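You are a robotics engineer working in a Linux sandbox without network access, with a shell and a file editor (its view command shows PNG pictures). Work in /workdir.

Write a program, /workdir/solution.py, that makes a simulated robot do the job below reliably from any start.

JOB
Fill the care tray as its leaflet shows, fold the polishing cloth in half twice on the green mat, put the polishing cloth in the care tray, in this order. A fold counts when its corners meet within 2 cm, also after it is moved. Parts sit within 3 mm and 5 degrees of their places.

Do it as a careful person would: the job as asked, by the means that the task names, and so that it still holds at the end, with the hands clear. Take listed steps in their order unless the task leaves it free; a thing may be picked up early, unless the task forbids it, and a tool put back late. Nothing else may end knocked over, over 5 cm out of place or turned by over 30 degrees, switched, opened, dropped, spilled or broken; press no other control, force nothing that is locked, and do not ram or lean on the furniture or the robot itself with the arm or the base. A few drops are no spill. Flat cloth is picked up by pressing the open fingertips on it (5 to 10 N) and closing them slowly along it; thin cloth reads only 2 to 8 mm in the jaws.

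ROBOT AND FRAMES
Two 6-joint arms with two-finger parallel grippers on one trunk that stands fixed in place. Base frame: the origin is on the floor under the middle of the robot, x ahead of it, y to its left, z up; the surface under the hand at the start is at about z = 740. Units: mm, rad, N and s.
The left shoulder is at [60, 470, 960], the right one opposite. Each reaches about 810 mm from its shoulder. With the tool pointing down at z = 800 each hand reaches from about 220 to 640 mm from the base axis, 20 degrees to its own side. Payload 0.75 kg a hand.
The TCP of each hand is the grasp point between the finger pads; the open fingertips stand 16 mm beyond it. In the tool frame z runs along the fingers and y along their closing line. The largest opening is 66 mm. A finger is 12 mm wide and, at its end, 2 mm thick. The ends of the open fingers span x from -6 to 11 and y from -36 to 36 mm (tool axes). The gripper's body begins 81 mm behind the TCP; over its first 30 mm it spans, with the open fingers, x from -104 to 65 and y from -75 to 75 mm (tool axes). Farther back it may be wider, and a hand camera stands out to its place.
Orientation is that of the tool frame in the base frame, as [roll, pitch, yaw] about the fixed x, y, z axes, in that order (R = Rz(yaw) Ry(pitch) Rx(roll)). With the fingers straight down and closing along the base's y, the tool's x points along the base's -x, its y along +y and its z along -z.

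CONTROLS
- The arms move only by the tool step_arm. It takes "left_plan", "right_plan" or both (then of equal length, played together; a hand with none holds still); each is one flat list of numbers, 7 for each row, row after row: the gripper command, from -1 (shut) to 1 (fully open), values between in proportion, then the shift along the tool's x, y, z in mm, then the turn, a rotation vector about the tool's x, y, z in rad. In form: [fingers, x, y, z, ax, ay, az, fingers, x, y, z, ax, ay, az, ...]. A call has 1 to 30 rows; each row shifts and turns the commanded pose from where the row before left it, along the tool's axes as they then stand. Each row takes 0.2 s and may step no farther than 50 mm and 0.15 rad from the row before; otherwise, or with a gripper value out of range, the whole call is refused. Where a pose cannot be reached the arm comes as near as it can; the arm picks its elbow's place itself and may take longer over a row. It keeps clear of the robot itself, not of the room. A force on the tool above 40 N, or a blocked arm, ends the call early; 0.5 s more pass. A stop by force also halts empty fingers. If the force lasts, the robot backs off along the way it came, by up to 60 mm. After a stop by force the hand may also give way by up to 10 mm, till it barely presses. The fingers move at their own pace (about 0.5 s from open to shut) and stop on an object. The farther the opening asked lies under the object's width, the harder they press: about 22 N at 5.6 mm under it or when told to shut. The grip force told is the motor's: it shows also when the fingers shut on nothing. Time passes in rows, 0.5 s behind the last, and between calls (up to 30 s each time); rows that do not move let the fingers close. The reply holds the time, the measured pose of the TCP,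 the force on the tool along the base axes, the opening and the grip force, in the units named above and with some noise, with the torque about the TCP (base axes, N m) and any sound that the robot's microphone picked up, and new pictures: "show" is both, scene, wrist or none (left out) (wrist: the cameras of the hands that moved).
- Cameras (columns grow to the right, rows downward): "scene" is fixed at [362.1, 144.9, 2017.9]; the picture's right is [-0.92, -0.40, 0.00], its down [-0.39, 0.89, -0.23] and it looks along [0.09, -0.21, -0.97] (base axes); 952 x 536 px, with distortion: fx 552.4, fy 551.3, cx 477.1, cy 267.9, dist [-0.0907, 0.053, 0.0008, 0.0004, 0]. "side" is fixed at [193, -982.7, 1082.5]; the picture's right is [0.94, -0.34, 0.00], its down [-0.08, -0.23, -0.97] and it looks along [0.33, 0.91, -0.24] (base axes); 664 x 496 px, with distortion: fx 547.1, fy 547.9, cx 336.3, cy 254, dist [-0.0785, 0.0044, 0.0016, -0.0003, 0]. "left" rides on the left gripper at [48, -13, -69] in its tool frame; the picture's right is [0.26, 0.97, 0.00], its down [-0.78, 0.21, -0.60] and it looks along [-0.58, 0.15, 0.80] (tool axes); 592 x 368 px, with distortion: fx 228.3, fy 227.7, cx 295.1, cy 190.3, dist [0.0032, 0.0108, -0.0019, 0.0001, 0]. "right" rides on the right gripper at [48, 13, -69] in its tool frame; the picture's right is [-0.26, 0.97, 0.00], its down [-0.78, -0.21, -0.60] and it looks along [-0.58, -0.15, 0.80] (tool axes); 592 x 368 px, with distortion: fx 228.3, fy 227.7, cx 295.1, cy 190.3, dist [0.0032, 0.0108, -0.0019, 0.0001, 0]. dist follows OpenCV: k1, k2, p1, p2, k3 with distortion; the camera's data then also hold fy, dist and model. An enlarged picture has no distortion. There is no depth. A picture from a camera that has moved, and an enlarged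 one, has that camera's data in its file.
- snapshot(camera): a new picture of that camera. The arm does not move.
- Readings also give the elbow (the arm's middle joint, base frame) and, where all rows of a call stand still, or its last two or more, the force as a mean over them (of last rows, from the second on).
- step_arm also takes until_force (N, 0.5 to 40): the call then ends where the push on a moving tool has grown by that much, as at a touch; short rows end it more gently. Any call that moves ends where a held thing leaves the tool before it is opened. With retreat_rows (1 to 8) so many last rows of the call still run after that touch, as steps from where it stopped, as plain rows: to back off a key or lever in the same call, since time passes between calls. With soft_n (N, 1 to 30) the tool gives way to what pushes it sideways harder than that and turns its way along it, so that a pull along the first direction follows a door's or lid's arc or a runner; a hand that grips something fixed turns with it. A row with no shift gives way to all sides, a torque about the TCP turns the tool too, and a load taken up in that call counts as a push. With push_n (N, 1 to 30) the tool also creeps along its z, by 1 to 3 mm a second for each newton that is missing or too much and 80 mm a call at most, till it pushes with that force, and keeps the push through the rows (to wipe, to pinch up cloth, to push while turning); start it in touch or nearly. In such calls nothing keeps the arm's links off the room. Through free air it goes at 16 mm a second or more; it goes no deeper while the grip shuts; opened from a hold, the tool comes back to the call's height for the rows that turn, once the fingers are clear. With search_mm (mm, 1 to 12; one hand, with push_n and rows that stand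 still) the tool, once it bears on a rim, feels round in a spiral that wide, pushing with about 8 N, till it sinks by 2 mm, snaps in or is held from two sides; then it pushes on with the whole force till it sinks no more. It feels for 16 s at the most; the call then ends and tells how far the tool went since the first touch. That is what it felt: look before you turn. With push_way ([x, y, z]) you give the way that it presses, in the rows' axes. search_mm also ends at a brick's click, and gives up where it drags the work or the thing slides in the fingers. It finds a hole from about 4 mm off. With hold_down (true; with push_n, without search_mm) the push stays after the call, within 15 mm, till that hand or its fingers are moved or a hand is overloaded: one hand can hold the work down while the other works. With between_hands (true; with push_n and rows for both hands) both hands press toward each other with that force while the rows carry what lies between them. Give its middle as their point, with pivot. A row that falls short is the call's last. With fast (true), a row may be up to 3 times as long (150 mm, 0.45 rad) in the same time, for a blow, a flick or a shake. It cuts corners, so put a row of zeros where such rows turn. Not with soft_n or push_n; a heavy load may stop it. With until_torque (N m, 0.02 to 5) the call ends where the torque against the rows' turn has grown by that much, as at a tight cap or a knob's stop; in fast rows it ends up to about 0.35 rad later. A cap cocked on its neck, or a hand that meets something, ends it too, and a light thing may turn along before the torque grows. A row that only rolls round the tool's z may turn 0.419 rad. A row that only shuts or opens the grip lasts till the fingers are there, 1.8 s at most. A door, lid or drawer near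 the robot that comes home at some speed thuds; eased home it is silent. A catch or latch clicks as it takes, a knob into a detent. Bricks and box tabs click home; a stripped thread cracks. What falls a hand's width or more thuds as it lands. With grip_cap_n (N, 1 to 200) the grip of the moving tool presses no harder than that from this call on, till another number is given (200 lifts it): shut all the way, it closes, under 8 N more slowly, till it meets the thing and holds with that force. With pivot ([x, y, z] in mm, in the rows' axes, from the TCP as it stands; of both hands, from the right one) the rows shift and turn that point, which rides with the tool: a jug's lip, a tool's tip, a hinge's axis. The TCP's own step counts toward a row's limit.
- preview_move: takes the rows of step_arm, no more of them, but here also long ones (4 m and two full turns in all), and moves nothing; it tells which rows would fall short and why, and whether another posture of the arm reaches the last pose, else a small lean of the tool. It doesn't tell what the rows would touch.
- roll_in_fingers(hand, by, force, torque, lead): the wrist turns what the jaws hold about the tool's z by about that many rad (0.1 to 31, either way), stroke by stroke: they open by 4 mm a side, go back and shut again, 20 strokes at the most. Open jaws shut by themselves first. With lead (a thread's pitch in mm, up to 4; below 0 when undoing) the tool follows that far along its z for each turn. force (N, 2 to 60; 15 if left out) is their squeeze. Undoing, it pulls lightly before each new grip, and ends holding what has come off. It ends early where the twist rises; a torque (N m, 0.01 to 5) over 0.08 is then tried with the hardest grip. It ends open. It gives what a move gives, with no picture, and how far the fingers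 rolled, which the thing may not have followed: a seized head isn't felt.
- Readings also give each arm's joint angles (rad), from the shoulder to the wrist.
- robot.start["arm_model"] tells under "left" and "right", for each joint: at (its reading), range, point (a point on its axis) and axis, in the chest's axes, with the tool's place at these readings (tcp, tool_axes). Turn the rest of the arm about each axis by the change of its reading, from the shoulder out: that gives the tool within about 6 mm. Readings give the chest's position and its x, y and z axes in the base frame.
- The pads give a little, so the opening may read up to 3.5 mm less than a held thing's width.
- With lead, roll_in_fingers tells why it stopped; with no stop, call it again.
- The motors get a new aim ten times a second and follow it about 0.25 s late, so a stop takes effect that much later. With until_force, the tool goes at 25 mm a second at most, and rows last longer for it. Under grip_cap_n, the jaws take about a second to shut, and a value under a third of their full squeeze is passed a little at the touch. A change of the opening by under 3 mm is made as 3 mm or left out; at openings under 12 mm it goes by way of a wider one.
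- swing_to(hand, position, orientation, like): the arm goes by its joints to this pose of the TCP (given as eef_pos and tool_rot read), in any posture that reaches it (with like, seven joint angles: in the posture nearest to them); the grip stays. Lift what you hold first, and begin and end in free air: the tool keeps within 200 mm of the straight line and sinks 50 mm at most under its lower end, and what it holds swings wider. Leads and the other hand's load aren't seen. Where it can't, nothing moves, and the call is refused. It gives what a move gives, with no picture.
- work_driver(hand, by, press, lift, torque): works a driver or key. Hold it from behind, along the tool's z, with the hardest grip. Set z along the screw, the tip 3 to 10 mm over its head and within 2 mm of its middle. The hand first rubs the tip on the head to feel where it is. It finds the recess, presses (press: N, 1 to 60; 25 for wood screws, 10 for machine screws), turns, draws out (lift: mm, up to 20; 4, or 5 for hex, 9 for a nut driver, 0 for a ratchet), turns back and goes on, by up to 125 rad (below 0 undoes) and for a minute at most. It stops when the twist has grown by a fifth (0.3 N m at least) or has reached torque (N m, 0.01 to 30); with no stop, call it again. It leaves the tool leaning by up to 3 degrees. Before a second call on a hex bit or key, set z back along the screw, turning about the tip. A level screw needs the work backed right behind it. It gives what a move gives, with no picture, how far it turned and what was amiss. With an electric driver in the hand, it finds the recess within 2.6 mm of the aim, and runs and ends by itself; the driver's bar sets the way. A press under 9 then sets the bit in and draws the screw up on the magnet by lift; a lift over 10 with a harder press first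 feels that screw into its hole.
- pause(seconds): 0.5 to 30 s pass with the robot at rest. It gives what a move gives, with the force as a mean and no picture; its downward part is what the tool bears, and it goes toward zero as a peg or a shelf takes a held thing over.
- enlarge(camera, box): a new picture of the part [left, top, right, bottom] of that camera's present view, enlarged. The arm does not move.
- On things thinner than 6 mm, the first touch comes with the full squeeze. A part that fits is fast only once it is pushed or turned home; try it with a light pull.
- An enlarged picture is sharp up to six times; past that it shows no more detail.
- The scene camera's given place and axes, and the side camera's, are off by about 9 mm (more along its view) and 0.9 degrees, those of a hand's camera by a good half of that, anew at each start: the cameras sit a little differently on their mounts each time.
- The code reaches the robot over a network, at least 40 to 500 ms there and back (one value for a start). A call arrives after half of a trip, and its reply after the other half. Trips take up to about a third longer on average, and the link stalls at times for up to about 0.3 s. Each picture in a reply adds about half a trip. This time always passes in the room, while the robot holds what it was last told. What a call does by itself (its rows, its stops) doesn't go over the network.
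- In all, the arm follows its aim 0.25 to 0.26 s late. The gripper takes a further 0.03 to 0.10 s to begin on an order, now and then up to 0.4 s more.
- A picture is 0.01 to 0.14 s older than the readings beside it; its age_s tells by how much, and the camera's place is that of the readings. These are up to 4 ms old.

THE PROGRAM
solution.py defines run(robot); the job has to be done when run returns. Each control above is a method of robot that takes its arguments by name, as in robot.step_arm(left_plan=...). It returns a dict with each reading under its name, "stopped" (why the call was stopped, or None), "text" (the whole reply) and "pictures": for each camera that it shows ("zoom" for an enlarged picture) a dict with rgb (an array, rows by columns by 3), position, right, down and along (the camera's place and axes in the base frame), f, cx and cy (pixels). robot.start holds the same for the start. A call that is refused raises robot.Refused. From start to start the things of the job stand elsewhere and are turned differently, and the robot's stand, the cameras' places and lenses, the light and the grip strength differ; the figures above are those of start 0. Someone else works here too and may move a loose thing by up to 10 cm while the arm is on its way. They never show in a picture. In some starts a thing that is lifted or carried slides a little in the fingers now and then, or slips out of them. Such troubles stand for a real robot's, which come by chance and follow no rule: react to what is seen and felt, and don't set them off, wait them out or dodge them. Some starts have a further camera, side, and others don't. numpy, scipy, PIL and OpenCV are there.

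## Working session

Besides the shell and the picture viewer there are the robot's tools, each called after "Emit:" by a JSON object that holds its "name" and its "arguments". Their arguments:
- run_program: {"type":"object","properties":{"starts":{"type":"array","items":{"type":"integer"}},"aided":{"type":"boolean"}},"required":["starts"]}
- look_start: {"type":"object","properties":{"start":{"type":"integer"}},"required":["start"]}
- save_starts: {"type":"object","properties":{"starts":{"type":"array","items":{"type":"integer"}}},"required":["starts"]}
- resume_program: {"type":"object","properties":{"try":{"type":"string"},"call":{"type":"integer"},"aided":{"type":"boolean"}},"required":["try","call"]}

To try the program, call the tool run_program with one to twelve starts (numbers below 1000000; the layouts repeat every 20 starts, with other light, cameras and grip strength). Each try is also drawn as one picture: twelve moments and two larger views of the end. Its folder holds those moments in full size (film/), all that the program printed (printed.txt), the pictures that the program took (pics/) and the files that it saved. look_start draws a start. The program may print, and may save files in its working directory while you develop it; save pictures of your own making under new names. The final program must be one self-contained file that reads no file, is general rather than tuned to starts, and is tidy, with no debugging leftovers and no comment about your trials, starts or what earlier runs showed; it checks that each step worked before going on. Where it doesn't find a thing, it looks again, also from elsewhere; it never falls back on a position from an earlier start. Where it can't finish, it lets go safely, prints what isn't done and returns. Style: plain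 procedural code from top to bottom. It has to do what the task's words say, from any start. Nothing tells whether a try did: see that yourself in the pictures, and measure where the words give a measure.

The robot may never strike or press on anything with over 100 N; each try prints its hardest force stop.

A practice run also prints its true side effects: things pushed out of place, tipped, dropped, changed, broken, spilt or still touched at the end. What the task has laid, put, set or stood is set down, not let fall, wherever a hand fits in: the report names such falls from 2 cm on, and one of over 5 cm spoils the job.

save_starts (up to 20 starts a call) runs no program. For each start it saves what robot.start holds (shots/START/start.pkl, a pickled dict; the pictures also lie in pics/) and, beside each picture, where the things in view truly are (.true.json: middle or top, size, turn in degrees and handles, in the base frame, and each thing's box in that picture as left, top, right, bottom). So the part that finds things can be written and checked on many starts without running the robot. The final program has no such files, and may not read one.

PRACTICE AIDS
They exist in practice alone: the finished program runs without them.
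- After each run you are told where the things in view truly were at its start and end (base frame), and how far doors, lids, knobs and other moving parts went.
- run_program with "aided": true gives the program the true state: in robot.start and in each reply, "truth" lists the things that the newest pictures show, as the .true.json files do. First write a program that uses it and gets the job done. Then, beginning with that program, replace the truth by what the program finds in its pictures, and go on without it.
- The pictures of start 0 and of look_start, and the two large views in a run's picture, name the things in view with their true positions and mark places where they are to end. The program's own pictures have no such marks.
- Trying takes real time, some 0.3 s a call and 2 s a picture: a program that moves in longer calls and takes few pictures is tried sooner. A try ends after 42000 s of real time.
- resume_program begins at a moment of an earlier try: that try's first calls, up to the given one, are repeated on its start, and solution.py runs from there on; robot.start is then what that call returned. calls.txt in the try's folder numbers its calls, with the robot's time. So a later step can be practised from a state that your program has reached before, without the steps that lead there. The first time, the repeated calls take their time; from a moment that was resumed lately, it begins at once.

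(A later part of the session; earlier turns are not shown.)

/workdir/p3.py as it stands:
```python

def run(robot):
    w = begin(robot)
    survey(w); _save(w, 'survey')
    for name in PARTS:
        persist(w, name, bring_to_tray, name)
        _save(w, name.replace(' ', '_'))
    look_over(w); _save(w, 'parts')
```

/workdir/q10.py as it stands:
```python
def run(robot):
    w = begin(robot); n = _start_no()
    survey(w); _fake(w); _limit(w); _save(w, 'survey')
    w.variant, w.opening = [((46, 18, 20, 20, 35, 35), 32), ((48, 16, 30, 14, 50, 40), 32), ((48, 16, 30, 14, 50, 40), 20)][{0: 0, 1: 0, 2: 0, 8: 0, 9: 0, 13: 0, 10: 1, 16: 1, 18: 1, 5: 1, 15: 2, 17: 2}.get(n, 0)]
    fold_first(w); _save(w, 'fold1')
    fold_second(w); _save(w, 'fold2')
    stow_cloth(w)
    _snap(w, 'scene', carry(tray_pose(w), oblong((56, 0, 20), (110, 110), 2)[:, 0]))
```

```bash
cd /workdir && ls && wc -l s[0-8]_*.py q10.py q11.py p3.py devhook.py
```

```text
__pycache__
a1.py
a2.py
a3.py
a4.py
a5.py
a6.py
a7.py
build.sh
c1.py
c10.py
c11.py
c2.py
c3.py
c4.py
c5.py
c6.py
c7.py
c8.py
c9.py
cx.py
d1.py
d10.py
d11.py
d12.py
d13.py
d14.py
d15.py
d16.py
d17.py
d18.py
d19.py
d2.py
d20.py
d21.py
d22.py
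d23.py
d24.py
d3.py
d4.py
d5.py
d6.py
d7.py
d8.py
d9.py
dd.py
devhook.py
dv.py
e1.py
e2.py
e3.py
exp_common.py
ff.py
last.sh
montage.py
nn.sh
old_drag.txt
old_s6_055.txt
old_s6_058.txt
old_s6_062.txt
old_s6_068.txt
old_s6_069_drape.txt
p1.py
p2.py
p3.py
pics
q1.py
q10.py
q11.py
q2.py
q3.py
q4.py
q5.py
q6.py
q7.py
q8.py
q9.py
replay.py
runs
s0_head.py
s1_arm.py
s2_eye.py
s3_survey.py
s4_parts_eye.py
s5_parts.py
s6_cloth.py
shots
side.sh
solution.py
start0
sv.sh
t1.py
t2.py
t3.py
t4.py
v
zz.sh
  144 s0_head.py
  214 s1_arm.py
  291 s2_eye.py
  134 s3_survey.py
  202 s4_parts_eye.py
  452 s5_parts.py
  297 s6_cloth.py
    8 q10.py
   25 q11.py
    8 p3.py
  111 devhook.py
 1886 total
```

```bash
cd /workdir && cat s6_cloth.py
```

```text
# ---------------------------------------------------------------- seeing the cloth

def cloth_points(w, view, middle, half, step):
    """The points of a level grid that the cloth covers in this picture."""
    grid = ground_grid(middle, half, step, bench_z(w) + CLOTH_TOP)
    patch = ndimage.binary_opening(is_yellow(colours_at(view, grid)), np.ones((3, 3)))
    return grid[ndimage.binary_fill_holes(largest_patch(ndimage.binary_closing(patch, iterations=round(5 / step))))]


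def cloth_outline(w, middle, half):
    """The corners of the cloth within this part of the bench (near left, near right, far right, far left), and its points."""
    points = cloth_points(w, look(w, "scene", ground_grid(middle, half, 20, middle[2]).reshape(-1, 3)), middle, half, 0.7)
    if len(points) < 3000:
        raise Setback("the cloth was not found")
    yaw = wrap(np.radians(cv2.minAreaRect(points[:, :2].astype(np.float32))[2]), np.pi / 2)
    corners = np.array([points[(points @ heading(yaw + np.radians(angle))).argmax()] for angle in (135, -135, -45, 45)])
    note('   cloth', carry(np.linalg.inv(mat_pose(w)), corners)[:, :2].round().astype(int).tolist(), 'area', round(len(points) * 0.49 / 100))
    return corners, points


def see_cloth(w):
    """Find the whole cloth, with both hands out of the way."""
    for hand in HANDS:
        park(w, hand)
    points = cloth_points(w, look(w, "scene"), mat_pose(w)[:3, 3], (350, 600), 3)
    if len(points) < 300:
        raise Setback("the cloth was not found")
    return cloth_outline(w, (points.min(0) + points.max(0)) / 2, np.ptp(points, axis=0)[:2] / 2 + 25)


def on_outline(points, spot, inward):
    """This spot, moved along `inward` onto the mat at the cloth's outermost edge."""
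    near = points[np.abs((points - spot) @ np.cross(UP, inward)) < 10]
    return spot + inward * ((near - spot) @ inward).min() + UP * (MAT_TOP - CLOTH_TOP)


# ---------------------------------------------------------------- gripping the cloth

def can_follow(w, hand, poses, gap):
    """Whether the arm can pass through these poses with the hand's body clear of everything."""
    points = hand_points(gap)
    body = points[points[:, 2] < -20]
    way = [nudged(a, difference(b, a) * share) for a, b in zip(poses, poses[1:]) for share in np.linspace(0, 1, 2 + int(np.linalg.norm(difference(b, a)[:3]) / 15))]
    return (within_reach(w, hand, poses[0]) and all(reach_to_spare(w, hand, pose, True) > 12 for pose in way)
            and all(room_around(w, carry(pose, body)) > 7 for pose in way[::2]))


def pressing(w, hand, force):
    """The options for pressing down, and a little toward the shoulder, or the soft arm would skid outward."""
    pose = true_pose(w, hand)
    way = unit(-UP - 0.45 * heading(bearing(pose[:3, 3] - w.arms[hand].shoulder))) @ pose[:3, :3]
    return dict(push_n=force, push_way=[float(value) for value in way])


def land(w, hand, pose, opening):
    """Bring the open fingertips down on this pose till they touch."""
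    w.arms[hand].gap = opening
    travel(w, hand, shifted(pose, UP * 18))
    for attempt in range(3):
        glide(w, {hand: [shifted(pose, UP * 7)]}, 4)
        miss = carry(np.linalg.inv(pose), true_pose(w, hand)[:3, 3] - UP * 7)
        if np.abs(miss[:2]).max() < 2.5 or attempt == 2:
            break
        glide(w, {hand: [shifted(pose, UP * 35), shifted(pose, UP * 18)]}, 8)
    glide(w, {hand: [shifted(pose, -UP * 5)]}, 3, until_force=4)


def shut_on_cloth(w, hand):
    """Ease the push, so that the fingers can slide, and shut them."""
    arm = w.arms[hand]
    set_gap(w, {hand: [arm.gap] * 3 + [0, 0]}, **pressing(w, hand, 1.0))
    if w.reading[hand + "_finger_force"] < 10:
        note('   weak', w.reading[hand + "_finger_gap"], w.reading[hand + "_finger_force"])
        set_gap(w, {hand: [w.reading[hand + "_finger_gap"] + 4.5, 0, 0]})
    note('   shut', w.reading[hand + "_finger_gap"], round(w.reading[hand + '_finger_force']))
    if w.reading[hand + "_finger_gap"] < 1.2:
        set_gap(w, {hand: [30, 30]})
        raise Setback(f"the {hand} hand did not get the cloth")
    arm.load = w.reading[hand + "_finger_gap"]


def pinch(w, hand, pose, opening):
    """Press the open fingertips on flat cloth and close them slowly along it."""
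    land(w, hand, pose, opening)
    gaps = closing(opening, 14)
    play(w, {hand: [true_pose(w, hand)] * len(gaps)}, {hand: gaps}, **pressing(w, hand, 9.0))
    shut_on_cloth(w, hand)


def fingertips(w, hand, inward):
    """The outer and the inner fingertip."""
    tips = carry(true_pose(w, hand), [(0, side * w.reading[hand + "_finger_gap"] / 2, 0) for side in (1, -1)])
    return tips[np.argsort(tips @ inward)]


def rocked(pin, inward, axes, gap, climb):
    """The pose with the inner fingertip at `pin`, and by `climb` higher than the outer one."""
    tilt = turn(np.cross(inward, UP) * np.arcsin(climb / gap))
    return frame(pin - tilt @ inward * gap / 2, tilt @ axes)


def closing(first, last):
    """Openings from the first to the last, in steps that the gripper does not leave out."""
    return np.linspace(first, last, 1 + int((first - last) / 3.3))


def rock(w, hand, inward, floor, steps, force):
    """While pressing, close toward the inner fingertip, with the outer one at the height `floor`.

    A step gives the opening, how much higher the inner tip is, and how far it is aimed inward.
    Returns the heights of both tips."""
    outer, inner = fingertips(w, hand, inward)
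    level = turn(np.cross(UP, inward) * np.arcsin(unit(inner - outer)[2])) @ true_pose(w, hand)[:3, :3]
    track = [rocked(np.r_[inner[:2], floor + climb] + inward * ahead, inward, level, gap, climb) for gap, climb, ahead in steps]
    play(w, {hand: track}, {hand: [step[0] for step in steps]}, **pressing(w, hand, force))
    return fingertips(w, hand, inward)[:, 2]


def scoop_pose(edge, inward, axes, layers, opening):
    """The pose in which a scoop at this point of the lowest layer's edge begins, with the inner fingertip down."""
    return rocked(edge + inward * (SCOOP_DEPTH + 6) + UP * LAYER * layers, inward, axes, opening, LAYER * layers - 2.5)


def scoop(w, hand, first, inward, layers, opening):
    """Take all layers at their edge, and lift it a little.

    The inner fingertip feels how thick they are. The outer one slides along the mat and pushes them even.
    Then the inner one pins them, so that they rise into a ridge, and comes off before the fingers shut on that."""
    land(w, hand, first, opening)
    u0 = first[:3, 3] @ inward + opening / 2 - SCOOP_DEPTH - 6
    where = lambda tag: note('  ', tag, (fingertips(w, hand, inward) @ inward - u0).round(1), (fingertips(w, hand, inward)[:, 2] - bench_z(w) - MAT_TOP).round(1), w.reading[hand + '_force'][2]) or _close(w, hand)
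    where('landed')
    set_gap(w, {hand: [opening] * 5}, **pressing(w, hand, 3.5))
    where('felt')
    top, thick = fingertips(w, hand, inward)[1, 2], LAYER * layers
    floor, _ = rock(w, hand, inward, top - thick, [(gap, thick + 3, 0) for gap in [*closing(opening, SCOOP_DEPTH), SCOOP_DEPTH]], 3.5)
    thick = np.clip(top - floor, 0.6 * thick, 1.6 * thick)
    where(f'jog {top - floor:.1f}')
    gaps = [SCOOP_DEPTH] * 2 + list(closing(SCOOP_DEPTH, 14.6)) + [14.6]
    slack, force, feed = getattr(w, 'sweep', (0.4, 8.0, 4)) if layers == 2 else (0.4, 8.0, 4)
    steps = [(gap, thick + np.interp(gap, (14.6, 18, 25), (2.5, 0.9 + slack, slack)), min(feed, 1.5 * k)) for k, gap in enumerate(gaps)]
    rock(w, hand, inward, floor, steps, force)
    where('swept')
    shut_on_cloth(w, hand)
    _close(w, hand)
    glide(w, {hand: [shifted(true_pose(w, hand), UP * 15 + inward * 4)]}, 8)
    note('   lifted', w.reading[hand + '_finger_gap'], round(w.reading[hand + '_finger_force']))


def release(w, paths, opening):
    """Open the fingers only a little, so that the layers stay, and take them away through these poses."""
    set_gap(w, {hand: np.linspace(opening / 2.7, opening, 4) for hand in paths})
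    glide(w, paths, 12)


# ---------------------------------------------------------------- folding

def first_way(w, hand, grip, half, offset):
    """The price of the least leaning poses by which a hand takes its end of the middle line to the front, and these."""
    side = SIDE[hand]
    for price, first, last in sorted((abs(first - 20) + abs(last - 20) + abs(first - last), first, last)
                                     for first in range(16, 45, 4) for last in range(4, 29, 4)):
        poses = [mat_pose(w) @ frame(offset + (x, side * (half - ease), z), turn([0, -np.radians(tilt), 0]) @ hand_axes(
            -side * np.pi / 2, np.radians(np.interp(x, (-60, 10), (last, first))))) for x, z, tilt, ease in FIRST_FOLD]
        poses = [grip @ frame(0, turn([0, -np.radians(first), 0]))] + poses[:-1] + [poses[-2] @ frame(UP * -35), poses[-1]]
        if can_follow(w, hand, poses, 30):
            return price, poses
    return np.inf, None


def plan_first_fold(w, corners):
    """Each hand's poses for the first fold, placed so that the later steps are within reach too."""
    middles = {"left": corners[[0, 3]].mean(0), "right": corners[[1, 2]].mean(0)}
    across, leftward = unit(middles["left"] - middles["right"]), mat_pose(w)[:3, 1]
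    size = np.linalg.norm(corners[[0, 1]] - corners[[3, 2]], axis=1).mean()
    grips = {hand: frame(middles[hand] - side * PINCH_INSET * across, hand_axes(bearing(-side * across))) for hand, side in SIDE.items()}
    best = (np.inf, None)
    for shift in (10, 20, 0, -10):
        offset = np.array([max(0, NEAREST_CREASE - w.state[0] - FIRST_FOLD[-2][0]), shift, 0])
        middle = carry(mat_pose(w), offset + (FIRST_FOLD[-2][0] + 56, 0, MAT_TOP))
        later = second_way(w, middle + leftward * 144, -leftward, 288)[0] + 2 * np.degrees(stowing_way(w, middle - leftward * 144, leftward, 0, 52)[0])
        if later < best[0]:
            ways = {hand: first_way(w, hand, grips[hand], size / 2 - PINCH_INSET + 5, offset) for hand in HANDS}
            price = later + sum(price for price, _ in ways.values()) + abs(shift - 14) / 2
            note('   plan', offset, round(later, 1), [price for price, _ in ways.values()])
            best = min(best, (price, {hand: poses for hand, (_, poses) in ways.items()}), key=lambda plan: plan[0])
    if best[1] is None:
        raise Stuck("the cloth is out of reach")
    return best[1]


def fold_first(w):
    """Pinch both ends of the middle line, lift till the halves hang together, and lay them down toward the robot."""
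    corners, points = see_cloth(w)
    ways = plan_first_fold(w, corners)
    for hand in HANDS:
        for opening in (37.0, 41.0, 46.0):
            try:
                pinch(w, hand, ways[hand][0], opening)
                break
            except Setback:
                note('   pinch failed', opening)
    glide(w, {hand: [shifted(true_pose(w, hand), UP * 90), ways[hand][1]] for hand in HANDS}, 15)
    note('   hang', np.linalg.norm((true_pose(w, 'left') - true_pose(w, 'right'))[:3, 3]).round(1), [w.reading[h + k] for h in HANDS for k in ('_finger_gap', '_finger_force')])
    _hang(w)
    glide(w, {hand: ways[hand][1:6] for hand in HANDS}, 12)
    glide(w, {hand: ways[hand][6:7] for hand in HANDS})
    release(w, {hand: [true_pose(w, hand) @ frame(UP * -35), ways[hand][-1]] for hand in HANDS}, 22)


def folding_poses(w, goal, inward, lean, tilt):
    """Poses that carry the gripped edge over to the point `goal` of the other one. The last two unroll the hem."""
    short, z, f1, z1, f2, z2 = getattr(w, 'variant', (46, 18, 20, 20, 35, 35))
    steps = [(243, 40, 0.15), (203, 78, 0.35), (153, 105, 0.55), (98, 72, 0.8), (short, z, 1), (short - f1, z + z1, 1), (short - f2, z + z2, 1)]
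    return [frame(goal - back * inward + UP * z, hand_axes(bearing(inward) + np.pi / 2, *np.radians([lean, -tilt * share])))
            for back, z, share in steps]


def second_way(w, edge, inward, length):
    """The best way to fold this edge of the strip over: its price, hand, lean, tilt, and how far the strip is first pulled back."""
    ways = [(1.5 * lean + abs(tilt + 12) + pull / 10, hand, lean, tilt, pull) for lean in (0, 6, 12, 18, 24, 30)
            for hand, tilts, pulls in (("left", range(getattr(w, 'least', 0), 37, 6), (0, 30, 60, 90)), ("right", (-12, 0, 12), (0,))) for tilt in tilts for pull in pulls]
    for price, hand, lean, tilt, pull in sorted(ways):
        if pull > getattr(w, 'pull_limit', 99): continue
        first = scoop_pose(edge, inward, hand_axes(bearing(inward) + np.pi / 2, np.radians(lean)), 2, 50)
        last = rocked(edge + inward * 40, inward, hand_axes(bearing(inward) + np.pi / 2, np.radians(lean)), 14.6, 4.5)
        goal = edge + (length - pull) * inward
        swept = carry(frame(edge - inward * pull + UP * 10, first[:3, :3]), [(x, 0, 0) for x in range(-80, 81, 20)])
        if (within_reach(w, "right", frame(goal, hand_axes(0.0))) or not pull) and (not pull or room_around(w, swept) > 10) and can_follow(
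                w, hand, [first, last] + folding_poses(w, goal, inward, lean, tilt), 50):
            return price, hand, lean, tilt, pull
    return np.inf, None, 0, 0, 0


def fold_second(w):
    """Scoop up the middle of the left edge, both layers, and carry it over to the right one."""
    corners, points = see_cloth(w)
    _judge(w, 'FOLD1')
    inward = unit(corners[2] - corners[3])
    edge, goal = on_outline(points, corners[[0, 3]].mean(0), inward), on_outline(points, corners[[1, 2]].mean(0), -inward)
    _, hand, lean, tilt, pull = second_way(w, edge, inward, (goal - edge) @ inward)
    if hand is None:
        raise Stuck("the folded cloth is out of reach")
    note('fold 2:', hand, 'lean', lean, 'tilt', tilt, 'pull', pull, 'length', round((goal - edge) @ inward), 'variant', w.variant, w.opening)
    scoop(w, hand, scoop_pose(edge, inward, hand_axes(bearing(inward) + np.pi / 2, np.radians(lean)), 2, 50), inward, 2, 50)
    aside = (true_pose(w, hand)[:3, 3] - edge) @ np.cross(UP, inward)
    if pull:
        glide(w, {hand: [shifted(true_pose(w, hand), -inward * pull - UP * 3)]}, 10)
        corners, points = cloth_outline(w, goal - inward * (pull + 40), (100, 90))
        inward = unit((corners[[1, 2]].mean(0) + aside * np.cross(UP, inward) - true_pose(w, hand)[:3, 3]) * [1, 1, 0])
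        before, goal = goal, on_outline(points, corners[[1, 2]].mean(0), -inward)
        note('   pulled', (goal - before).round(), 'yaw', np.degrees(bearing(inward)).round(1), 'taut', ((goal - true_pose(w, hand)[:3, 3]) @ inward).round(1)); _judge(w, 'FOLD1')
    w.lower_edge = goal, -inward
    poses = folding_poses(w, goal + aside * np.cross(UP, inward), inward, lean, tilt)
    glide(w, {hand: poses[:-2]}, 12)
    note('   laid', (true_pose(w, hand) - poses[-3])[:3, 3].round(), w.reading[hand + '_finger_gap'])
    _shot(w, hand)
    set_gap(w, {hand: np.linspace(w.opening / 2.7, w.opening, 4)})
    _shot(w, hand)
    glide(w, {hand: poses[-2:]}, 12)
    _shot(w, hand)


def stowing_way(w, edge, inward, aside, opening):
    """The least lean with which the right hand can take the folded cloth to the bay, and its poses."""
    yaw = bearing(inward) - np.pi / 2
    lifts = [(45, 45, 12), (65, 100, 15), (60, 160, 15)]
    steps = [(55, 160, 15), (58, 112, 17), (26, 76, 20), (-12, 50, 22), (-42, 32, 22), (-40, 11, 22)]
    for lean in np.radians([0, 6, 12, 18, 24, 30, 38]):
        poses = [scoop_pose(edge, inward, hand_axes(yaw, lean), 4, opening)] + [
            frame(edge + along * inward + UP * z, hand_axes(yaw, lean, np.radians(tilt))) for along, z, tilt in lifts] + [
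            tray_pose(w) @ frame((BAY_MIDDLE[0] + aside, y, TRAY_FLOOR + z), hand_axes(0, lean, np.radians(tilt))) for y, z, tilt in steps]
        if can_follow(w, "right", poses[:4], opening) and can_follow(w, "right", poses[3:], 32):
            return lean, poses
    return np.inf, None


def stow_cloth(w):
    """Scoop up all four layers at their open side, let them hang over the bay and lay them down in it."""
    corners, points = see_cloth(w)
    _judge(w, 'FOLD2')
    follow_tray(w)
    edge, inward = w.lower_edge
    overhang = (edge - on_outline(points, edge, inward)) @ inward
    opening = min(OPEN, 50 + max(0, overhang))
    lean, poses = stowing_way(w, edge, inward, (edge - corners.mean(0)) @ np.cross(inward, UP), opening)
    if poses is None:
        raise Stuck("the folded cloth is out of reach")
    note('carry: lean', np.degrees(lean).round(), 'overhang', overhang.round(1))
    hand = "right"
    scoop(w, hand, poses[0], inward, 4, opening)
    glide(w, {hand: poses[1:5]}, 15); _film(w, hand)
    note('   over', w.reading[hand + '_finger_gap'])
    glide(w, {hand: poses[5:]}, 10); _film(w, hand)
    release(w, {hand: [true_pose(w, hand) @ frame(UP * -60)]}, 32)
    see_cloth(w)
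    _judge(w, 'BAY')
```

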